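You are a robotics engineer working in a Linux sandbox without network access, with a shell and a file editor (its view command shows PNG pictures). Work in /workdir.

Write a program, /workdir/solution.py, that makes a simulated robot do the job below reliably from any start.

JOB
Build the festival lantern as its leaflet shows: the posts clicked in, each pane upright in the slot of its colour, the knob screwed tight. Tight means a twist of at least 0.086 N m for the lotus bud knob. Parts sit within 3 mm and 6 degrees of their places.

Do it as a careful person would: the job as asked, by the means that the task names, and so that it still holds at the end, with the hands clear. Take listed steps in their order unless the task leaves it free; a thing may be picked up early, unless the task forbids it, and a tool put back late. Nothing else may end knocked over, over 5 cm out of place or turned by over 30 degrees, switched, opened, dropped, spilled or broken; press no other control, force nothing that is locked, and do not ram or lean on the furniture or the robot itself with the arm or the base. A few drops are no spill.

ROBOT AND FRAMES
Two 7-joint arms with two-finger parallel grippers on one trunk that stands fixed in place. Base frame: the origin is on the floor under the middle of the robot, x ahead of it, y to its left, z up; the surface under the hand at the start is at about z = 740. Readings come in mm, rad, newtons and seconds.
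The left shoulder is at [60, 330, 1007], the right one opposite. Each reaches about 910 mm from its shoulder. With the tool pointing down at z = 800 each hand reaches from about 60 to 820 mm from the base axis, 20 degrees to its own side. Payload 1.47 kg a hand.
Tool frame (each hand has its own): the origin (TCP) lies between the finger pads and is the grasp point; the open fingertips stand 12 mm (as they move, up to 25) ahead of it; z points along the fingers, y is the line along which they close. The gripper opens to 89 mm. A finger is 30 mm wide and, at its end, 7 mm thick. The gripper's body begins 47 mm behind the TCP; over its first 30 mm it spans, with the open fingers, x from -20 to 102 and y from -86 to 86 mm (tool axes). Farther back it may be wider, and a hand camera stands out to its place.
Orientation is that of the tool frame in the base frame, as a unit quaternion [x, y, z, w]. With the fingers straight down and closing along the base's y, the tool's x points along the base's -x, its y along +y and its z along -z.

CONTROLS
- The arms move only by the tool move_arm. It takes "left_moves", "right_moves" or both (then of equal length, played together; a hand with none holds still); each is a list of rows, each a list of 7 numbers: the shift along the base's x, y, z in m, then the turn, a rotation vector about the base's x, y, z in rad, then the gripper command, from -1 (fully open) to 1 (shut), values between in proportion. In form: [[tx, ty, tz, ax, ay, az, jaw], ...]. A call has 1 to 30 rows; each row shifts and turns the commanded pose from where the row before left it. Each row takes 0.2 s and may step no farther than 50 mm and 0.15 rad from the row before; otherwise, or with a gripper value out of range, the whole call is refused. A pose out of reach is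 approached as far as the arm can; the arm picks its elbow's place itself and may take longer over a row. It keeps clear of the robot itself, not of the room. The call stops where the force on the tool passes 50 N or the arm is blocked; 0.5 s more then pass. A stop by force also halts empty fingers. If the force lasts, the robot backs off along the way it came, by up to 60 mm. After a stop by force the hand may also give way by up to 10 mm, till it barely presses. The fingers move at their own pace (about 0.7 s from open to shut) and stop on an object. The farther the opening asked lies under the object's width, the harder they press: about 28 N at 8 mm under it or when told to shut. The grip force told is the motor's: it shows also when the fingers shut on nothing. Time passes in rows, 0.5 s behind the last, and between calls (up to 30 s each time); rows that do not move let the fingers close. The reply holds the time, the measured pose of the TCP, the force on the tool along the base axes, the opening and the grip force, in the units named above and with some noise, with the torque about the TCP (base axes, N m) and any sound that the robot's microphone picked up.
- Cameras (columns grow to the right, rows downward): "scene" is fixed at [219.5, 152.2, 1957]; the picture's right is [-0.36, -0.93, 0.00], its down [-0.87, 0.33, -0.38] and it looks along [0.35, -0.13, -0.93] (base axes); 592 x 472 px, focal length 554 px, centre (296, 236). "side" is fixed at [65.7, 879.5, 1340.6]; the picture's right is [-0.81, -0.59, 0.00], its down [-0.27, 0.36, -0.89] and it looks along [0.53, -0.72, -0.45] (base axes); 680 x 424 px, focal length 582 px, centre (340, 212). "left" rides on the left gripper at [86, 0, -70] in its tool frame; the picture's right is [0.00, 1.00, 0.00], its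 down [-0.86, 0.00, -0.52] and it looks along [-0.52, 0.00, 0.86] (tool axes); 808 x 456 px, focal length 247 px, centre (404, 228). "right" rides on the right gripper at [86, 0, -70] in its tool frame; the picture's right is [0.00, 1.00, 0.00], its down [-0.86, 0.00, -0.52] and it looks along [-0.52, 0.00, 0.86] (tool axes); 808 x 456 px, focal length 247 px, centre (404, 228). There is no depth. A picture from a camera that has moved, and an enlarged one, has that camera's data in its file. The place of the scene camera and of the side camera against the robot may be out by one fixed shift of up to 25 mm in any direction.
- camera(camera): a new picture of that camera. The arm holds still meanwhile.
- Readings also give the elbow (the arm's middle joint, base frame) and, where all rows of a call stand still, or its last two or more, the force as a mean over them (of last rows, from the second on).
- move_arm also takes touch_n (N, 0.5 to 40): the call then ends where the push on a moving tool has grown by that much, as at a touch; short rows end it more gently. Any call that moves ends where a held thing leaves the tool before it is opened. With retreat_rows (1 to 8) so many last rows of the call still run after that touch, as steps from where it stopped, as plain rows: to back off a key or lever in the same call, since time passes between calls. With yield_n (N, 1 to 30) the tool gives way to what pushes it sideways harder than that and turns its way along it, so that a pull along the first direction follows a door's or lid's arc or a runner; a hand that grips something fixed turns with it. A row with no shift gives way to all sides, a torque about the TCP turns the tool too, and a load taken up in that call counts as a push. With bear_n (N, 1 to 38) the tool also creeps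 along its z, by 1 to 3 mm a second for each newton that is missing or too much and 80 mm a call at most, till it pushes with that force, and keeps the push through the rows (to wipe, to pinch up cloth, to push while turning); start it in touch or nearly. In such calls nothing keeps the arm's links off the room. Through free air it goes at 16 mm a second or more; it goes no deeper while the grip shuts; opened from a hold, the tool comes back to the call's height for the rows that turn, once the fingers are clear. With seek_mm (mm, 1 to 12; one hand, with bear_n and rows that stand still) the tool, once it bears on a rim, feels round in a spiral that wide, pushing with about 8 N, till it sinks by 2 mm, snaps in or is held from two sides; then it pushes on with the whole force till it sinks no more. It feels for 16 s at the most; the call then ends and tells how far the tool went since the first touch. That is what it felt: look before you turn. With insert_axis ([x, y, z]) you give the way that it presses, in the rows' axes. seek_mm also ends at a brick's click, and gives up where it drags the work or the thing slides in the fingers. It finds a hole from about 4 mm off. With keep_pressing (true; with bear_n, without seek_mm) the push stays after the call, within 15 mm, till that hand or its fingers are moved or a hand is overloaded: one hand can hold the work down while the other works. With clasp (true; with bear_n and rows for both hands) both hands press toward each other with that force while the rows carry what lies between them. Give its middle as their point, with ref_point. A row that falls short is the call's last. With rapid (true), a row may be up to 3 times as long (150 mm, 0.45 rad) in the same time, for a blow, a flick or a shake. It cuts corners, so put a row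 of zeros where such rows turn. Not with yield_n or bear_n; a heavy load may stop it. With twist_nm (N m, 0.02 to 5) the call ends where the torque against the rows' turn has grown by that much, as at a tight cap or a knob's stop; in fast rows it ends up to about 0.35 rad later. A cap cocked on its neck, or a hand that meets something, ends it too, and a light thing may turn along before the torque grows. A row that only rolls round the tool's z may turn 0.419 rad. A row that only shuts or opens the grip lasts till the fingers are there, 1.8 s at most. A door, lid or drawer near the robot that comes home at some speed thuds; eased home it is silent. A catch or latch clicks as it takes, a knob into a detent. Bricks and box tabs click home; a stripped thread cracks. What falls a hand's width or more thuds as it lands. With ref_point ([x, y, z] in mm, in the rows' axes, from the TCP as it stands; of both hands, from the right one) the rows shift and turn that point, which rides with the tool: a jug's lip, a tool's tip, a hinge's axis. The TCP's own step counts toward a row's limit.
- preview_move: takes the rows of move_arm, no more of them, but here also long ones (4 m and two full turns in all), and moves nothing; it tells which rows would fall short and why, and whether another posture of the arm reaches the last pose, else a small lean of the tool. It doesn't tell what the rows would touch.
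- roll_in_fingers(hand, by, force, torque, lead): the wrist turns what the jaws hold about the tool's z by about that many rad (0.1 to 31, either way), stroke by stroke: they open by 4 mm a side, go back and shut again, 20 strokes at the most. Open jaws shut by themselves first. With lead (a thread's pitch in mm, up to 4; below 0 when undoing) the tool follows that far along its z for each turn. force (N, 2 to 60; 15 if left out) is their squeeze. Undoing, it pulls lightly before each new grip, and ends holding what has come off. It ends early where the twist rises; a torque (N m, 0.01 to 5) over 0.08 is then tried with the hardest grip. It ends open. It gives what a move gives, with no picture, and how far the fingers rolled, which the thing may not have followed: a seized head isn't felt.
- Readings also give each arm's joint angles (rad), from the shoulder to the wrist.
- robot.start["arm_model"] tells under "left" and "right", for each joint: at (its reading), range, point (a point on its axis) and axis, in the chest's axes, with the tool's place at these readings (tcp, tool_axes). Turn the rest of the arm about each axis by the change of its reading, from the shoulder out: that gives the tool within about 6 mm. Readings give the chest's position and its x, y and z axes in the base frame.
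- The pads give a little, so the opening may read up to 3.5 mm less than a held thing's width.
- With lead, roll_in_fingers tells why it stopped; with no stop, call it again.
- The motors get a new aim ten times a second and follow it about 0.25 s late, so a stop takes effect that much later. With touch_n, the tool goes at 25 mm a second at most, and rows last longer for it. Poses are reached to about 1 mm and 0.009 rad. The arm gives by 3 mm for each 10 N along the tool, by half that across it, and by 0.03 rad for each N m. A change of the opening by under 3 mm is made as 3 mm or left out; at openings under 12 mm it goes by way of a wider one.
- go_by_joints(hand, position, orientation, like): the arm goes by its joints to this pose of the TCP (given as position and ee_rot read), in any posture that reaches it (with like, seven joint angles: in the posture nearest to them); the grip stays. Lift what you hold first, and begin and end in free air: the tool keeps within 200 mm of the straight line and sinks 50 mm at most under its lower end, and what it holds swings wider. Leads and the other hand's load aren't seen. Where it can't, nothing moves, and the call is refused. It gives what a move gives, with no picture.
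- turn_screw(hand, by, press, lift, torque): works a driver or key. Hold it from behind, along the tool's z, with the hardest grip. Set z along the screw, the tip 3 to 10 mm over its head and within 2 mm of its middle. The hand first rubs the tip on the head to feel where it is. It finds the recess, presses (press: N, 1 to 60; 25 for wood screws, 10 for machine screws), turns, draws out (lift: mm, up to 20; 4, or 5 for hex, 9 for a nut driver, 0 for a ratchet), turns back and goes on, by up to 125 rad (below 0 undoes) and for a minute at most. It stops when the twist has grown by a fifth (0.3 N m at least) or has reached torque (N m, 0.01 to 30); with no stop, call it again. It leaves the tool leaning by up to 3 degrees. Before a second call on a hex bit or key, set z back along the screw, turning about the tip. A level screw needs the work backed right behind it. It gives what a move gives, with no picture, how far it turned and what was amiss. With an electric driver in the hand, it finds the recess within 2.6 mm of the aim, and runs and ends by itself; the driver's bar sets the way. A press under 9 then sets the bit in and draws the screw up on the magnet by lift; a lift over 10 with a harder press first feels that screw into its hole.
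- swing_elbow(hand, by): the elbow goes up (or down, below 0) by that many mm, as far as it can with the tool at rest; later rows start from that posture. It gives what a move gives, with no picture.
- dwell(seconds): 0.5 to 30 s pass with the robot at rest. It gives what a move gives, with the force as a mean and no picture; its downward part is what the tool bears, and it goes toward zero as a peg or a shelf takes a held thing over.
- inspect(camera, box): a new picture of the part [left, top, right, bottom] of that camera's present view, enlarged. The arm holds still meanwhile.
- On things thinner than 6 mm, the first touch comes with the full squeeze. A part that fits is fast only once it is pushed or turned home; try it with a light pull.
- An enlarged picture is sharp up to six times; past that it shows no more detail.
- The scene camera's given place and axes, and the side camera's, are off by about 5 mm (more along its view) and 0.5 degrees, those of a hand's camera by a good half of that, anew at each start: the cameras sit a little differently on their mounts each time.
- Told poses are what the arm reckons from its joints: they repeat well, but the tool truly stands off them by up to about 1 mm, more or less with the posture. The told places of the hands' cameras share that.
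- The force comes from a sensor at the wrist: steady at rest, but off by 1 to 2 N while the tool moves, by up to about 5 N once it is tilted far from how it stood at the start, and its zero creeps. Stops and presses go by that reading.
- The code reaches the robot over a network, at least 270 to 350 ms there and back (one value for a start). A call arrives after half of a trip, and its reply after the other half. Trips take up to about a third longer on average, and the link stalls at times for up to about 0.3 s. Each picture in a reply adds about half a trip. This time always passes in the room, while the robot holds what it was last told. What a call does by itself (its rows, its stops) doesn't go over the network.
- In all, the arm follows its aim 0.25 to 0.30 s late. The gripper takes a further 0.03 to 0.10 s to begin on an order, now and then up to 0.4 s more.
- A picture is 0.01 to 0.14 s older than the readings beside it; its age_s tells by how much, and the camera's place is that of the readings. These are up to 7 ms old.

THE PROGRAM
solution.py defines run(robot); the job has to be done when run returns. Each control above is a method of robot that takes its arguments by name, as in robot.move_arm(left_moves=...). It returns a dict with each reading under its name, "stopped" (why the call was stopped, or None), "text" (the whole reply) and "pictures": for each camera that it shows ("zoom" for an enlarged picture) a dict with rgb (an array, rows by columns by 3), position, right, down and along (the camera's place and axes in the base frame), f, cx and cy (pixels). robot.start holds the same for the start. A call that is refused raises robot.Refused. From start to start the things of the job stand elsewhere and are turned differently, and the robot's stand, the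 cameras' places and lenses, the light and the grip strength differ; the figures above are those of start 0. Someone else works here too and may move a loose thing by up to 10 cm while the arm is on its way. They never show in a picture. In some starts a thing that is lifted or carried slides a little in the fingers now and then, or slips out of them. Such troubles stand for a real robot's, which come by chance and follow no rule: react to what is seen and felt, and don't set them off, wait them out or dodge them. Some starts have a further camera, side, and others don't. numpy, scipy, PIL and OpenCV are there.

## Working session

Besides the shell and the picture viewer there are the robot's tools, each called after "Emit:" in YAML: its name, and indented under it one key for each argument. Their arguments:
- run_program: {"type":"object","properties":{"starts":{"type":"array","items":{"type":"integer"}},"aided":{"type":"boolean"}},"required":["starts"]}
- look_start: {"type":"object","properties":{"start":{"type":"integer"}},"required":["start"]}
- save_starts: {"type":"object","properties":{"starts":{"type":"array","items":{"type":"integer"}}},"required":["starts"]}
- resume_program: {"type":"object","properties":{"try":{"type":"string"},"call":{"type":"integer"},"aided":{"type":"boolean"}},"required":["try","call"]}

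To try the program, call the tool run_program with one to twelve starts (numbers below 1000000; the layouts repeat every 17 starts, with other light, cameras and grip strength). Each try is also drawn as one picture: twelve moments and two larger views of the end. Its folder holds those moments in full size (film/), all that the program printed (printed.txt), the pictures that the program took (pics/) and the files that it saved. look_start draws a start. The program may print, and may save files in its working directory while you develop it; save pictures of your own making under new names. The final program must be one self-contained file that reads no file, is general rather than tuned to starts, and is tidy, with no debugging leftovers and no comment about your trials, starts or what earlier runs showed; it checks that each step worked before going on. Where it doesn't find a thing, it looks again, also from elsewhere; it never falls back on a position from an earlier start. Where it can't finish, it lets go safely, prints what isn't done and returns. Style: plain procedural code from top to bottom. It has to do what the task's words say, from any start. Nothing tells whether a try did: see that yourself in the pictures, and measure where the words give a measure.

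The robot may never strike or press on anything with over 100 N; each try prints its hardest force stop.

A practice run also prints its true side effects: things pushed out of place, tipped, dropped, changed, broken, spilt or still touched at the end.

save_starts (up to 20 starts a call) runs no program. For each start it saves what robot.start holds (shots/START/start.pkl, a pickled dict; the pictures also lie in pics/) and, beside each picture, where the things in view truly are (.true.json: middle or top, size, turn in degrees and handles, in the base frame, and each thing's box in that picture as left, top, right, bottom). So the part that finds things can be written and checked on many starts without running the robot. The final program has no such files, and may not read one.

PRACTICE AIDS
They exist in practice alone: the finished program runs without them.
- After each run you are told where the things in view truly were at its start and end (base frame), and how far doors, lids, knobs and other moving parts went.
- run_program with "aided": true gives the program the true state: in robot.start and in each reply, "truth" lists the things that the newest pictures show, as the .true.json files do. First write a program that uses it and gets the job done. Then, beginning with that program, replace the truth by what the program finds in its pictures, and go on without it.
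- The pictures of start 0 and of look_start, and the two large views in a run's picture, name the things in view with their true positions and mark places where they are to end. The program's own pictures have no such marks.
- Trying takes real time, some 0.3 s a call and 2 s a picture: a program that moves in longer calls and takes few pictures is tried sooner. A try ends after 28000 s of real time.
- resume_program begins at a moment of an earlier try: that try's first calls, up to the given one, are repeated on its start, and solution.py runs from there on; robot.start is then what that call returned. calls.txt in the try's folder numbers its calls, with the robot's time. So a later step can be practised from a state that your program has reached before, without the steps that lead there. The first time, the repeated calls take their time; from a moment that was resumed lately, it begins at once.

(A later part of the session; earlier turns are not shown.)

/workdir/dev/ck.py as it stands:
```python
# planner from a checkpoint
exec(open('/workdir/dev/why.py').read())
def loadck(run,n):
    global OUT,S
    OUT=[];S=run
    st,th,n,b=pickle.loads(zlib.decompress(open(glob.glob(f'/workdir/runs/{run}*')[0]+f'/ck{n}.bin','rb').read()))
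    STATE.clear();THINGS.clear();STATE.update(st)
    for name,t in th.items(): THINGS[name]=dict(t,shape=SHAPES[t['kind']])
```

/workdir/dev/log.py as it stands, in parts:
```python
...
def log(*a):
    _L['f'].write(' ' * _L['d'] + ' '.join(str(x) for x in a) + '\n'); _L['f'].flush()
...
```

Emit:
run_program:
  starts: [2,7,4]
  aided: true

```text
start 2: the program ran to its end; ended at 1221 s after 766 calls; force stops 0; side effects: none; picture: runs/022_start2/film.png
truly, at the start (base frame, mm): lantern base middle [527.0, -4.0, 756.0], turned 175.0 degrees; lantern lamp middle [723.0, -84.0, 790.0], turned 30.0 degrees; shadow drum middle [851.0, -113.0, 768.0], turned -71.0 degrees; carp pane middle [643.0, -163.0, 805.0], turned -92.0 degrees; star pane middle [748.0, -167.0, 805.0], turned -92.0 degrees; lotus pane middle [573.0, -160.0, 805.0], turned -92.0 degrees; moon pane middle [678.0, -164.0, 805.0], turned -92.0 degrees; hare pane middle [608.0, -161.0, 805.0], turned -92.0 degrees; drum pane middle [713.0, -166.0, 805.0], turned -92.0 degrees; top frame middle [524.0, 340.0, 772.0], turned 171.0 degrees; lantern roof middle [635.0, -391.0, 762.0], turned -34.0 degrees; lantern post middle [610.0, 205.0, 813.0], turned -90.0 degrees; lantern post middle [650.0, 205.0, 813.0], turned -90.0 degrees; lantern post middle [690.0, 205.0, 813.0], turned -90.0 degrees; lantern post middle [610.0, 165.0, 813.0], turned -90.0 degrees; lantern post middle [650.0, 165.0, 813.0], turned -90.0 degrees
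truly, at the end (base frame, mm): lantern base middle [522.0, -6.0, 756.0], turned 175.0 degrees; lantern lamp middle [723.0, -84.0, 790.0], turned 30.0 degrees; shadow drum middle [851.0, -113.0, 768.0], turned -71.0 degrees; carp pane middle [643.0, -163.0, 805.0], turned -92.0 degrees; star pane middle [748.0, -167.0, 805.0], turned -92.0 degrees; lotus pane middle [461.0, -33.0, 817.0], turned -65.0 degrees; moon pane middle [678.0, -164.0, 805.0], turned -92.0 degrees; hare pane middle [608.0, -161.0, 805.0], turned -92.0 degrees; drum pane middle [713.0, -166.0, 805.0], turned -92.0 degrees; top frame middle [524.0, 340.0, 772.0], turned 171.0 degrees; lantern roof middle [635.0, -391.0, 762.0], turned -34.0 degrees; lantern post middle [610.0, 205.0, 813.0], turned -90.0 degrees; lantern post middle [650.0, 205.0, 813.0], turned -90.0 degrees; lantern post middle [690.0, 205.0, 813.0], turned -90.0 degrees; lantern post middle [610.0, 165.0, 813.0], turned -90.0 degrees; lantern post middle [650.0, 165.0, 813.0], turned -90.0 degrees
survey ok #2-37 83s; The lantern is built.
cpu 52s calls 766 time 1220

start 7: the program ran to its end; ended at 1187 s after 752 calls; force stops 0; side effects: none; picture: runs/022_start7/film.png
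truly, at the start (base frame, mm): lantern base middle [611.0, 42.0, 756.0], turned -78.0 degrees; lantern lamp middle [805.0, 9.0, 790.0], turned -93.0 degrees; shadow drum middle [922.0, -167.0, 768.0], turned -81.0 degrees; carp pane middle [642.0, -181.0, 805.0], turned -78.0 degrees; star pane middle [745.0, -160.0, 805.0], turned -78.0 degrees; lotus pane middle [574.0, -195.0, 805.0], turned -78.0 degrees; moon pane middle [677.0, -174.0, 805.0], turned -78.0 degrees; hare pane middle [608.0, -188.0, 805.0], turned -78.0 degrees; drum pane middle [711.0, -167.0, 805.0], turned -78.0 degrees; top frame middle [716.0, 426.0, 772.0], turned 89.0 degrees; lantern roof middle [676.0, -402.0, 762.0], turned 16.0 degrees; lantern post middle [674.0, 246.0, 813.0], turned -86.0 degrees; lantern post middle [714.0, 249.0, 813.0], turned -86.0 degrees; lantern post middle [754.0, 252.0, 813.0], turned -86.0 degrees; lantern post middle [677.0, 206.0, 813.0], turned -86.0 degrees; lantern post middle [717.0, 209.0, 813.0], turned -86.0 degrees
truly, at the end (base frame, mm): lantern base middle [611.0, 42.0, 756.0], turned -78.0 degrees; lantern lamp middle [805.0, 9.0, 790.0], turned -93.0 degrees; shadow drum middle [922.0, -167.0, 768.0], turned -81.0 degrees; carp pane middle [642.0, -181.0, 805.0], turned -78.0 degrees; star pane middle [745.0, -160.0, 805.0], turned -78.0 degrees; lotus pane middle [549.0, 28.0, 817.0], turned -78.0 degrees; moon pane middle [676.0, -174.0, 805.0], turned -78.0 degrees; hare pane middle [608.0, -188.0, 805.0], turned -78.0 degrees; drum pane middle [711.0, -167.0, 805.0], turned -78.0 degrees; top frame middle [716.0, 426.0, 772.0], turned 89.0 degrees; lantern roof middle [676.0, -402.0, 762.0], turned 16.0 degrees; lantern post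 middle [674.0, 246.0, 813.0], turned -86.0 degrees; lantern post middle [714.0, 249.0, 813.0], turned -86.0 degrees; lantern post middle [754.0, 252.0, 813.0], turned -86.0 degrees; lantern post middle [677.0, 206.0, 813.0], turned -86.0 degrees; lantern post middle [717.0, 209.0, 813.0], turned -86.0 degrees
survey ok #2-38 86s; The lantern is built.
cpu 52s calls 752 time 1187

start 4: the program ran to its end; ended at 1184 s after 769 calls; force stops 0; side effects: none; picture: runs/022_start4/film.png
truly, at the start (base frame, mm): lantern base middle [632.0, -16.0, 756.0], turned -87.0 degrees; lantern lamp middle [487.0, -39.0, 790.0], turned -176.0 degrees; shadow drum middle [476.0, -163.0, 768.0], turned 68.0 degrees; carp pane middle [687.0, -217.0, 805.0], turned -86.0 degrees; star pane middle [792.0, -210.0, 805.0], turned -86.0 degrees; lotus pane middle [617.0, -222.0, 805.0], turned -86.0 degrees; moon pane middle [722.0, -215.0, 805.0], turned -86.0 degrees; hare pane middle [652.0, -219.0, 805.0], turned -86.0 degrees; drum pane middle [757.0, -212.0, 805.0], turned -86.0 degrees; top frame middle [642.0, 423.0, 772.0], turned -164.0 degrees; lantern roof middle [811.0, -426.0, 762.0], turned 138.0 degrees; lantern post middle [571.0, 202.0, 813.0], turned -75.0 degrees; lantern post middle [610.0, 212.0, 813.0], turned -75.0 degrees; lantern post middle [648.0, 222.0, 813.0], turned -75.0 degrees; lantern post middle [581.0, 163.0, 813.0], turned -75.0 degrees; lantern post middle [620.0, 173.0, 813.0], turned -75.0 degrees
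truly, at the end (base frame, mm): lantern base middle [631.0, -16.0, 756.0], turned -86.0 degrees; lantern lamp middle [487.0, -39.0, 790.0], turned -176.0 degrees; shadow drum middle [476.0, -163.0, 768.0], turned 68.0 degrees; carp pane middle [687.0, -217.0, 805.0], turned -86.0 degrees; star pane middle [792.0, -210.0, 805.0], turned -86.0 degrees; lotus pane middle [560.0, -20.0, 817.0], turned -86.0 degrees; moon pane middle [722.0, -215.0, 805.0], turned -86.0 degrees; hare pane middle [652.0, -219.0, 805.0], turned -86.0 degrees; drum pane middle [757.0, -212.0, 805.0], turned -86.0 degrees; top frame middle [642.0, 423.0, 772.0], turned -164.0 degrees; lantern roof middle [811.0, -426.0, 762.0], turned 138.0 degrees; lantern post middle [571.0, 202.0, 813.0], turned -75.0 degrees; lantern post middle [610.0, 212.0, 813.0], turned -75.0 degrees; lantern post middle [648.0, 222.0, 813.0], turned -75.0 degrees; lantern post middle [581.0, 163.0, 813.0], turned -75.0 degrees; lantern post middle [620.0, 173.0, 813.0], turned -75.0 degrees
survey ok #2-37 84s; The lantern is built.
cpu 52s calls 769 time 1184
```

```bash
cd /workdir && cat > /tmp/an.py <<'E'
import numpy as np,glob,sys
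D=[]
for f in sorted(glob.glob(f'runs/{sys.argv[1]}_start*/log.txt')):
    d=np.array([[float(x) for x in l.split()[1:]] for l in open(f) if l.strip().startswith('RES')])
    if len(d): D.append(d); print(f,len(d),'ok',(abs(d[:,7])<4.2).mean().round(2),'c',d[::20,9])
D=np.vstack(D); ok=abs(D[:,7])<4.2
print('hist',np.histogram(D[:,7],np.arange(-9,10))[0])
for name,v in (('lean',abs(D[:,1])),('z',D[:,2]),('w',D[:,3]),('cs',abs(D[:,4])),('|o|',(abs(D[:,0])/.4).round()),('|F|',(abs(D[:,5])/.4).round().clip(0,5)),('Fz',(D[:,6]/.7).round().clip(0,4))):
    print(name,[(float(u),int((v==u).sum()),float(ok[v==u].mean().round(2))) for u in np.unique(v)])
E
python3 /tmp/an.py 022
```

```text
runs/022_start2/log.txt 100 ok 0.4 c [ 0.   -1.23 -2.23 -3.01 -4.37]
runs/022_start4/log.txt 100 ok 0.51 c [ 0.   -0.39 -0.91 -1.14 -1.47]
runs/022_start7/log.txt 100 ok 0.14 c [0.   0.08 0.25 0.24 0.05]
hist [ 6 12  8 22  9 10  4 14  7 22 15 14 15 12  4  7 10  6]
lean [(0.0, 151, 0.4), (0.7, 149, 0.3)]
z [(-0.3, 155, 0.31), (0.9, 145, 0.39)]
w [(9.0, 93, 0.31), (10.5, 109, 0.43), (12.3, 98, 0.3)]
cs [(0.0, 149, 0.34), (1.5, 151, 0.36)]
|o| [(0.0, 50, 0.4), (1.0, 92, 0.32), (2.0, 87, 0.33), (3.0, 54, 0.43), (4.0, 17, 0.24)]
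|F| [(0.0, 131, 0.25), (1.0, 63, 0.37), (2.0, 31, 0.55), (3.0, 25, 0.52), (4.0, 17, 0.47), (5.0, 33, 0.33)]
Fz [(0.0, 191, 0.28), (1.0, 29, 0.34), (2.0, 9, 0.33), (3.0, 17, 0.59), (4.0, 54, 0.52)]
```

```bash
cd /workdir && wc -l src/*.py && cat build.sh mk.sh lg.sh
```

```text
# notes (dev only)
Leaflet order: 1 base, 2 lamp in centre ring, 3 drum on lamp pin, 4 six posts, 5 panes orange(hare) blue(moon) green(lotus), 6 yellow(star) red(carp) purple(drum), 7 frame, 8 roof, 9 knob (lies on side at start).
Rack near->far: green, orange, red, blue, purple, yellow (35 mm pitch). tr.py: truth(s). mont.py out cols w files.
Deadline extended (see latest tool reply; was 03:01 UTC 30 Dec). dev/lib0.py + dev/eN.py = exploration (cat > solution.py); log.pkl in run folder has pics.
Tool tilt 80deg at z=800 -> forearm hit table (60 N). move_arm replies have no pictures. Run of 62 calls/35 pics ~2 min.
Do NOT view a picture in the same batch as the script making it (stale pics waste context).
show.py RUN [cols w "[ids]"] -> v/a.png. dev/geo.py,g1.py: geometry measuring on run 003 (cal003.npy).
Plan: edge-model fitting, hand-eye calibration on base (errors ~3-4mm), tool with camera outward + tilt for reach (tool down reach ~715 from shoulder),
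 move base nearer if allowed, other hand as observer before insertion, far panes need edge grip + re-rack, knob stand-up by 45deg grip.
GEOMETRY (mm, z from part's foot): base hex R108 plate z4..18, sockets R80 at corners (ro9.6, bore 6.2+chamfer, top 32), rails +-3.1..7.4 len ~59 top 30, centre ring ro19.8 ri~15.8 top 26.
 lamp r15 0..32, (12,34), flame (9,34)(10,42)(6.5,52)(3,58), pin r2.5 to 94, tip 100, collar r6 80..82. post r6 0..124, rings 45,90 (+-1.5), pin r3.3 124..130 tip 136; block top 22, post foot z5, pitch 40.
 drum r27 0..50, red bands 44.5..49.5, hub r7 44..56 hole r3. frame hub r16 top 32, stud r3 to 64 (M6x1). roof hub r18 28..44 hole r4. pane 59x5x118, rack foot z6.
Run 004 (start 1): base is loose (5 N), lifted by centre ring (TCP z 783.5, w 39) and moved 115 mm: NO side effect. Lamp placed OK (foot z 758). 
 Deltas seem relative to last COMMANDED pose (track it); each move has ~0.6mm/0.2deg random error, joints have deadband. Arm gets stuck in bad postures (joint 6/7 limit) -> need own IK + go_by_joints.
 Drum at 887,-209 with tilt 45: 'arm is stretched'. Posts pressed with 30N seek: z mid 827 (foot 759), no click told yet.
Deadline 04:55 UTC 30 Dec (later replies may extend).
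  113 src/10_head.py
  230 src/20_shapes.py
  145 src/30_arm.py
  410 src/40_vision.py
  135 src/50_find.py
  240 src/55_survey.py
  223 src/60_move.py
  213 src/70_plan.py
  347 src/80_handle.py
  112 src/90_job.py
 2168 total
#!/bin/bash
# build.sh [dev file...]: solution.py = src + dev tails
cd /workdir; cat src/*.py "$@" > solution.py; python3 -m py_compile solution.py
#!/bin/bash
# mk.sh [RUN CALL] : dev build with logging; with RUN CALL embeds that checkpoint. env STOP=n stops before the n+1th step
cd /workdir; : > /tmp/ck.py
if [ -n "$1" ]; then echo "CHECKPOINT='$(base64 -w0 $(ls -d runs/$1*)/ck$2.bin)'" > /tmp/ck.py; fi
[ -n "$STOP" ] && echo "STOP_AFTER=$STOP" >> /tmp/ck.py
./build.sh /tmp/ck.py dev/log.py $EXTRA
#!/bin/bash
# lg.sh RUN FROM TO : compact log between call numbers
awk -v a=$2 -v b=$3 'match($0,/#[0-9]+ t/){n=substr($0,RSTART+1,RLENGTH-3)+0} n>b{exit} n>=a' /workdir/runs/$1*/log.txt | grep -v "travel\|fit \[[0-9]*\] scene\|^ *[<>] find_lost\|^ *> \(find_again\|let_go\|plan_move\|take\|look_at\)\|^ *< \(find_again\|let_go\) True" | sed 's/stopped in row \([0-9]*\)[^:]*: \(.\{30\}\).*/STOP\1 \2/; s/{.touch_n.: \([0-9]*\)}/T\1/; s/^ *//; s/  */ /g; s/\[ /[/g' | cut -c1-${W:-125}
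```

```bash
cd /workdir && cat src/10_head.py src/20_shapes.py src/30_arm.py
```

```text
"""Builds the festival lantern in the order of its leaflet.

Lengths are in mm and angles in rad. A pose is a pair (position, axes). Each thing is found by
fitting its known shape to the pictures, and is looked at again before it is taken or joined.
"""
import itertools
import math

import cv2
import numpy as np
from scipy.optimize import least_squares, linear_sum_assignment
from scipy.spatial import ConvexHull, cKDTree
from scipy.spatial.transform import Rotation

HANDS = ("left", "right")
SIDE = {"left": 1.0, "right": -1.0}
TABLE = 740.0
OPEN = 89.0
DEG = math.pi / 180
UP = np.array([0.0, 0.0, 1.0])
LEVEL = np.eye(3)
ORIGIN = (np.zeros(3), LEVEL)
SITE = np.array([510.0, 0.0, TABLE])   # where both hands reach all round the lantern
TWIST = 0.13   # N m; safely over the 0.086 that counts as tight
PANE_ORDER = ("orange", "blue", "green", "yellow", "red", "purple")

STATE = {}    # the robot, its latest readings, its aims and the cameras' corrections
THINGS = {}   # every thing on the table by name


# ---------------------------------------------------------------- vectors and poses

def vec(*numbers):
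    return np.array(numbers, float)


def norm(vector):
    return np.linalg.norm(vector, axis=-1)


def unit(vector):
    return vector / np.maximum(norm(vector), 1e-9)[..., None]


def wrap(angle, period=2 * math.pi):
    return (angle + period / 2) % period - period / 2


def heading(vector):
    return math.atan2(vector[1], vector[0])


def turn(rotation_vector):
    return Rotation.from_rotvec(rotation_vector).as_matrix()


def turn_of(axes):
    return Rotation.from_matrix(axes).as_rotvec()


def spin(angle):
    """A turn about z."""
    c, s = math.cos(angle), math.sin(angle)
    return np.array([[c, -s, 0], [s, c, 0], [0, 0, 1]])


def align(start, end):
    """The smallest turn that takes one direction to another."""
    axis = np.cross(start, end)
    return turn(unit(axis) * math.atan2(norm(axis), start @ end))


def tool_axes(yaw, tilt=0.0):
    """A tool that points down and, by its tilt, toward the yaw; the camera is on that side."""
    c, s = math.cos(tilt), math.sin(tilt)
    return spin(yaw) @ np.array([[c, 0, s], [0, -1, 0], [s, 0, -c]])


def compose(outer, inner):
    return outer[0] + outer[1] @ inner[0], outer[1] @ inner[1]


def invert(pose):
    return -pose[0] @ pose[1], pose[1].T


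def carry(pose, points):
    return points @ pose[1].T + pose[0]


def shifted(pose, shift):
    return pose[0] + shift, pose[1]


def pivoted(pose, rotation, point):
    return point + rotation @ (pose[0] - point), rotation @ pose[1]


def span(reach, step):
    """Even steps from -reach to reach, with zero among them."""
    count = int(math.ceil(reach / step - 1e-6))
    return np.arange(-count, count + 1) * (reach / max(count, 1))


def grid(*ranges):
    return np.array(list(itertools.product(*ranges)), float)


def thinned(count, most):
    """Indices of at most so many items, spread evenly."""
    return np.linspace(0, count - 1, min(count, most)).round().astype(int)


# ---------------------------------------------------------------- the shapes of the things

# Each colour is a stretch of log(red / green), log(green / blue), from dull to strong.
COLOURS = {
    "lacquer": (0.55, 0.0, 1.1, 0.2), "silk": (0.22, 0.7, 0.33, 1.35),
    "bamboo": (0.17, 0.5, 0.33, 0.8), "gold": (0.22, 0.85, 0.45, 1.45),
    "flame": (0.3, 0.8, 0.55, 1.3), "pink": (0.5, -0.25, 0.85, -0.4),
    "white": (0.02, 0.04, 0.11, 0.2), "orange": (0.5, 0.7, 0.72, 0.95),
    "blue": (-0.3, -0.3, -0.5, -0.45), "green": (-0.35, 0.55, -0.65, 0.85),
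    "yellow": (0.12, 0.9, 0.22, 1.35), "red": (0.85, 0.1, 1.25, 0.25),
    "purple": (0.3, -0.45, 0.5, -0.7), "wood": (0.22, 0.28, 0.3, 0.42),
}
COLOUR_NAMES = list(COLOURS) + ["dyed"]
PLATE = 18.0        # the base's top face
POST_RING = 80.0    # the posts' distance from the middle
SLOT_RING = 69.3    # the slots' distance from the middle
SHAPES = {}


def new_shape(kind, fold):
    """A shape looks the same after a turn of 1 / fold about its z; with fold 0, after any."""
    SHAPES[kind] = {"fold": fold, "solids": [], "dots": [], "edges": [], "rods": []}
    return SHAPES[kind]


def ring_of(radius, z, count=6, at=(0, 0), first=0.0):
    angles = first + np.arange(count) * 2 * math.pi / count
    return np.c_[at[0] + radius * np.cos(angles), at[1] + radius * np.sin(angles), [z] * count]


def add_solid(shape, corners, colour):
    """A convex piece: its planes hide what is behind it, its dots are its coloured skin."""
    hull = ConvexHull(corners)
    shape["solids"].append(np.unique(hull.equations.round(4), axis=0))
    for (a, b, c), plane in zip(corners[hull.simplices], hull.equations):
        a, b, c = min((a, b, c), (b, c, a), (c, a, b), key=lambda t: norm(t[1] - t[2]))
        parts = [int(norm(side) / 2.5) + 1 for side in (b - a, c - b)]
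        u, v = grid(*[(np.arange(n) + 0.5) / n for n in parts]).T
        points = a + np.outer(u, b - a) + np.outer(u * v, c - b)
        shape["dots"].append(np.c_[points, np.tile([*plane[:3], COLOUR_NAMES.index(colour)],
                                                   (len(points), 1))])


def add_line(shape, start, end):
    count = int(norm(end - start) / 2) + 1
    points = start + np.outer((np.arange(count) + 0.5) / count, end - start)
    shape["edges"].append(np.c_[points, np.tile(unit(end - start), (count, 1))])


def add_ring(shape, radius, z, at=(0, 0)):
    count = int(radius * 3.5) + 10
    shape["edges"].append(np.c_[ring_of(radius, z, count, at),
                                ring_of(1, 0, count, first=math.pi / 2)])


def add_prism(shape, top, bottom, colour, sides=None):
    """A solid between two like polygons, with the edges of all its sides or of those named."""
    add_solid(shape, np.r_[top, bottom], colour)
    for k in range(len(top)) if sides is None else sides:
        add_line(shape, top[k - 1], top[k])
        add_line(shape, bottom[k - 1], bottom[k])
        if sides is None:
            add_line(shape, top[k], bottom[k])


def add_box(shape, xs, ys, zs, colour, angle=0.0, sides=None):
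    """A box turned about z; its sides 1 and 3 run along x, 0 and 2 along y."""
    faces = [grid(xs, ys, [z])[[0, 2, 3, 1]] @ spin(angle).T for z in zs]
    add_prism(shape, faces[1], faces[0], colour, sides)


def add_round(shape, profile, colour, at=(0, 0), rings=()):
    """A convex turned piece from its (radius, z) pairs; those named in rings show as edges."""
    add_solid(shape, np.vstack([ring_of(r, z, 10, at) for r, z in profile]), colour)
    for (r0, z0), (r1, z1) in zip(profile, profile[1:]):
        count = int((z1 - z0) / 1.5) + 1
        for t in (np.arange(count) + 0.5) / count:
            shape["rods"].append([*at, z0 + t * (z1 - z0), r0 + t * (r1 - r0),
                                  (r1 - r0) / (z1 - z0)])
    for k in rings:
        add_ring(shape, *profile[k], at)


def draw_base():
    shape = new_shape("base", 6)
    add_prism(shape, ring_of(107.6, PLATE), ring_of(107.6, 4), "lacquer")
    add_round(shape, [(19.8, PLATE), (19.8, 25.6)], "gold", rings=[1])
    add_ring(shape, 16.2, 25.6)
    for k, corner in enumerate(ring_of(POST_RING, 0)):
        add_round(shape, [(9.6, PLATE), (9.6, 31.6)], "gold", corner[:2], [1])
        add_ring(shape, 7.0, 31.6, corner[:2])
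        for near, far in ((-7.4, -3.1), (3.1, 7.4)):
            add_box(shape, (SLOT_RING + near, SLOT_RING + far), (-29.5, 29.5), (PLATE, 29.8),
                    "dyed", (60 * k + 30) * DEG, [0, 2])


def draw_small_parts():
    shape = new_shape("lamp", 0)
    add_round(shape, [(15, 0), (15, 32), (12, 34)], "white", rings=[0, 1])
    add_round(shape, [(9, 34), (10, 42), (6.5, 52), (3, 58)], "flame", rings=[0])
    add_round(shape, [(2.5, 58), (2.5, 94), (0.6, 100)], "white")
    add_round(shape, [(6, 80), (6, 82)], "white", rings=[1])
    shape = new_shape("drum", 0)
    add_round(shape, [(27, 0), (27, 48)], "white", rings=[0])
    add_round(shape, [(27, 48), (27, 50)], "gold", rings=[1])
    add_round(shape, [(7, 50), (7, 56)], "gold", rings=[1])
    for radius, z in ((27, 5.5), (27, 44.5), (3, 56)):
        add_ring(shape, radius, z)
    shape = new_shape("post", 0)
    add_round(shape, [(6, 0), (6, 124)], "bamboo", rings=[0, 1])
    add_round(shape, [(3.3, 124), (3.3, 130), (0.9, 136)], "gold", rings=[2])
    for z in (43.5, 46.5, 88.5, 91.5):
        add_ring(shape, 6.1, z)
    add_box(new_shape("pane", 2), (-29.5, 29.5), (-2.5, 2.5), (0, 118), "dyed")
    shape = new_shape("knob", 0)
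    add_round(shape, [(12, 0), (12, 13.5)], "pink", rings=[0, 1])
    add_round(shape, [(12, 13.5), (13.3, 19.3), (12.2, 27), (7.4, 34), (1.2, 40)], "pink")


def draw_top():
    shape = new_shape("frame", 6)
    add_round(shape, [(16, 0), (16, 32)], "lacquer", rings=[1])
    add_round(shape, [(3, 32), (3, 64)], "white", rings=[0, 1])
    for k, corner in enumerate(ring_of(POST_RING, 0)):
        add_round(shape, [(9.5, 0), (9.5, 6)], "lacquer", corner[:2], [1])
        add_ring(shape, 4.3, 6, corner[:2])
        add_box(shape, (64.3, 74.3), (-32, 32), (0, 6), "lacquer", (60 * k + 30) * DEG, [0, 2])
        add_box(shape, (16, 64.3), (-4, 4), (0, 6), "lacquer", (60 * k + 30) * DEG, [1, 3])
    shape = new_shape("roof", 6)
    eaves, crown = ring_of(104, 3), ring_of(18, 29)
    add_solid(shape, np.r_[eaves - 3 * UP, eaves, crown], "silk")
    add_round(shape, [(18, 28), (18, 44)], "lacquer", rings=[1])
    add_ring(shape, 4, 44)
    for k in range(6):
        add_line(shape, eaves[k - 1], eaves[k])
        for aside in (-1.5, 1.5):
            shift = spin(60 * k * DEG) @ vec(0, aside, 1.5)
            add_line(shape, crown[k] + shift, eaves[k] + shift)


def draw_holders():
    add_box(new_shape("block", 2), (-58, 58), (-38, 38), (0, 22), "bamboo")
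    shape = new_shape("rack", 2)
    add_box(shape, (-35, 35), (-105, 105), (0, 6), "bamboo")
    for y in grid(span(87.5, 17.5)[::2], (-5.6, 5.6)).sum(1):
        add_box(shape, (-35, 35), (y - 2.2, y + 2.2), (6, 22), "bamboo", sides=[1, 3])
    board = np.array([[0, -212, 4], [0, 212, 4], [159, 212, 256], [159, -212, 256]], float)
    add_prism(new_shape("leaflet", 1), board, board + vec(3, 0, -2), "white")


def draw_shapes():
    """Draws every shape and packs it into arrays."""
    draw_base()
    draw_small_parts()
    draw_top()
    draw_holders()
    for shape in SHAPES.values():
        most = max(len(planes) for planes in shape["solids"])
        solids = np.array([np.resize(planes, (most, 4)) for planes in shape["solids"]])
        dots = np.vstack(shape["dots"])
        cells = np.c_[dots[:, :3] / 3, dots[:, 3:6]].round()
        dots = dots[np.unique(cells, axis=0, return_index=True)[1]]
        for planes in solids:
            dots = dots[((dots[:, :3] + dots[:, 3:6]) @ planes[:, :3].T + planes[:, 3]).max(1) > 0]
        spacing = max(3, np.ptp(dots[:, :3], axis=0).max() / 50)
        skin = dots[np.unique((dots[:, :3] / spacing).round(), axis=0, return_index=True)[1], :3]
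        middle = (skin.min(0) + skin.max(0)) / 2
        shape.update(solids=solids, dots=np.random.default_rng(0).permutation(dots), skin=skin,
                     edges=np.vstack(shape["edges"]), rods=np.reshape(shape["rods"], (-1, 5)),
                     middle=middle, radius=norm(skin - middle).max() + 2)


# ---------------------------------------------------------------- the things

def add_thing(name, kind, pose=ORIGIN, host=None, colour=None):
    """A thing counts as lost till it is seen. Its host is the thing or hand that carries it."""
    THINGS[name] = {"name": name, "kind": kind, "shape": SHAPES[kind], "pose": pose,
                    "host": host, "colour": colour, "lost": True, "failures": [],
                    "station": None, "stations": []}
    return THINGS[name]


def riders(name):
    return [thing for thing in THINGS.values() if thing["host"] == name]


def family(thing):
    """The thing with all that it carries."""
    return [thing] + [member for rider in riders(thing["name"]) for member in family(rider)]


def firm_family(thing):
    """The same without the panes that it carries, for they may tip at any time."""
    return [member for member in family(thing) if member is thing or member["kind"] != "pane"]


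def root_of(thing):
    """The thing on the table that carries this one, or the thing itself."""
    return thing if thing["host"] not in THINGS else root_of(THINGS[thing["host"]])


def set_pose(thing, pose):
    change = compose(pose, invert(thing["pose"]))
    for member in family(thing):
        position, axes = compose(change, member["pose"])
        member["pose"] = position, Rotation.from_matrix(axes).as_matrix()


def known_things(without=()):
    names = [thing["name"] for thing in without]
    return [thing for thing in THINGS.values() if not thing["lost"] and thing["name"] not in names]


def of_kind(kind):
    return [thing for thing in THINGS.values() if thing["kind"] == kind]


def middle_of(thing):
    return carry(thing["pose"], thing["shape"]["middle"])


def skin_of(things):
    return np.vstack([carry(thing["pose"], thing["shape"]["skin"]) for thing in things]
                     + [np.zeros((0, 3))])


def is_upright(pose):
    return pose[1][2, 2] > 0.9


# ---------------------------------------------------------------- the arms' reach and bulk

def tool_pose(hand):
    return vec(*STATE[hand + "_position"]), Rotation.from_quat(STATE[hand + "_ee_rot"]).as_matrix()


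def other_hand(hand):
    return HANDS[1 - HANDS.index(hand)]


def shoulder(hand):
    return STATE["model"][hand]["point"][0]


def read_arm_model(start):
    """Brings the arms' joints from the chest's axes into the base frame."""
    chest = vec(*start["chest position"]), np.array(start["chest axes"], float).T
    STATE["model"] = {}
    for hand in HANDS:
        told = {key: np.array(value, float) for key, value in start["arm_model"][hand].items()}
        STATE["model"][hand] = {
            "at": told["at"], "range": told["range"], "point": carry(chest, told["point"]),
            "axis": unit(told["axis"] @ chest[1].T),
            "tool": compose(chest, (told["tcp"], told["tool_axes"].T))}


def arm_links(hand, joints):
    """For rows of joint angles: the joints' points and axes, the tool's position and axes."""
    model = STATE["model"][hand]
    shift, axes = np.zeros((len(joints), 3)), np.tile(LEVEL, (len(joints), 1, 1))
    points, directions = [], []
    for point, axis, angle in zip(model["point"], model["axis"], (joints - model["at"]).T):
        points.append(shift + axes @ point)
        directions.append(axes @ axis)
        axes = axes @ turn(np.outer(angle, axis))
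        shift = points[-1] - axes @ point
    return (np.stack(points, 1), np.stack(directions, 1),
            shift + axes @ model["tool"][0], axes @ model["tool"][1])


def split_axes(hand, pose):
    """The arm's bearing, the tool's lean as seen along that bearing, and its roll."""
    bearing = heading(pose[0] - 247 * pose[1][:, 2] - shoulder(hand))
    axes = spin(-bearing) @ pose[1]
    lean = align(-UP, axes[:, 2])
    return bearing, turn_of(lean), heading(lean.T @ axes[:, 0])


def postures(hand, poses):
    """Joint angles with the elbow up for each pose, and the strain: over 1 it is out of reach."""
    model, side = STATE["model"][hand], SIDE[hand]
    positions, axes = np.array([p[0] for p in poses]), np.array([p[1] for p in poses])
    rest = []
    for pose in poses:
        bearing, lean, roll = split_axes(hand, pose)
        rest.append([-side * bearing, 0.5, 0, 1.6, 0, max(1.1 + lean[1], 0.3), side * roll])
    joints = np.array(rest)
    for _ in range(16):
        points, directions, position, now = arm_links(hand, joints)
        error = np.c_[(positions - position) / 300, turn_of(axes @ now.transpose(0, 2, 1))]
        jacobian = np.concatenate([np.cross(directions, position[:, None] - points) / 300,
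                                   directions], 2) * vec(1, 1, 0.4, 1, 1, 1, 1)[:, None]
        step = jacobian @ np.linalg.solve(jacobian.transpose(0, 2, 1) @ jacobian
                                          + 0.001 * np.eye(6), error[..., None])
        step = step[..., 0] * vec(1, 1, 0.4, 1, 1, 1, 1)
        joints += step / np.maximum(np.abs(step).max(1, keepdims=True) / 0.4, 1)
        joints[:, 3] = np.maximum(joints[:, 3], 0.45)
    room = np.minimum(joints - model["range"][:, 0], model["range"][:, 1] - joints).min(1)
    stretch = norm(points[:, 4] - points[:, 0])
    strain = np.max([(stretch - 546) / 100, (330 - stretch) / 100, (0.75 - room) / 0.55], 0)
    return joints, np.maximum(strain, 0) + 2 * (norm(error) > 0.006)


def arm_balls(hand, joints):
    """For rows of joint angles: the middles and radii of balls that cover forearm and wrist."""
    points, directions, position, axes = arm_links(hand, joints)
    elbow, wrist, outward = points[:, 3], points[:, 4], SIDE[hand] * directions[:, 5]
    middles = [elbow + t * (wrist - elbow) for t in np.linspace(0, 1, 7)]
    middles += [wrist + 62 * outward, wrist + 50 * outward + 0.2 * (elbow - wrist)]
    middles += [position - back * axes[:, :, 2] for back in (160, 200, 240, 275)]
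    return np.stack(middles, 1), vec(62, 56, 52, 50, 48, 48, 48, 42, 42, 44, 45, 46, 46)


def fingertip(width):
    """How far the fingers' ends stand ahead of the TCP at this opening."""
    return math.sqrt(55 ** 2 - (width / 2 - 9) ** 2) - 30


def hand_boxes(width):
    """The lowest and highest corners of boxes in the tool frame that cover the gripper: four for
    the fingers' ends, four for their links, then the palm, the body and the camera."""
    half, tip, boxes = width / 2, fingertip(width), []
    for thick, low, high in ((8, tip - 18, tip), (14, tip - 38, tip - 18),
                             (27, tip - 55, tip - 38), (53 - 0.12 * width, -80, tip - 55)):
        boxes.append([-15, half, low, 15, half + thick, high])
        boxes.append([-15, -half - thick, low, 15, -half, high])
    boxes += [[-22, -38, -80, 22, 38, -47], [-33, -42, -150, 33, 42, -77],
              [-58, -22, -122, -30, 22, -79], [20, -9, -135, 85, 9, -88],
              [76, -17, -102, 112, 17, -61]]
    return np.array(boxes, float).reshape(-1, 2, 3)


def obstacles(hand, without=(), parked=False):
    """What a hand must keep off: the things' skins and, unless it will be parked, the other arm."""
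    clouds, other = [skin_of(known_things(without))], other_hand(hand)
    if not parked:
        middles, radii = arm_balls(other, np.array([STATE[other + "_joint angles"]]))
        around = unit(grid(*[(-1, -0.3, 0.3, 1)] * 3))
        clouds += [middle + (radius + 15) * around for middle, radius in zip(middles[0], radii)]
        clouds += [carry(tool_pose(other), grid(*np.linspace(*box, 3).T))
                   for box in hand_boxes(OPEN)]
    return cKDTree(np.vstack(clouds))


def hand_gap(tree, pose, width):
    """The gripper's least distance from the obstacles, up to 40 mm."""
    near = tree.query_ball_point(carry(pose, vec(25, 0, -55)), 150)
    if not near:
        return 40.0
    points = carry(invert(pose), tree.data[near]).astype(np.float32)
    gap = 40.0
    for low, high in hand_boxes(width).astype(np.float32):
        outside = np.maximum(np.maximum(low - points, points - high), 0)
        gap = min(gap, math.sqrt(np.einsum("ij,ij->i", outside, outside).min()))
    return gap


def table_gaps(pose, width):
    """The heights over the table of the fingers' ends and of the rest of the gripper."""
    up = pose[1][2]
    lowest = pose[0][2] - TABLE + (hand_boxes(width) * up).min(1).sum(1)
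    return lowest[:4].min(), lowest[4:].min()


def arm_gaps(tree, hand, joints):
    """For rows of joint angles: the arm's least distance from the obstacles and the table."""
    middles, radii = arm_balls(hand, joints)
    distance = np.minimum(tree.query(middles, distance_upper_bound=150)[0], middles[..., 2] - TABLE)
    return (distance - radii).min(1)


def load_gap(tree, points):
    return min(tree.query(points, distance_upper_bound=40)[0].min(), 40.0)
```

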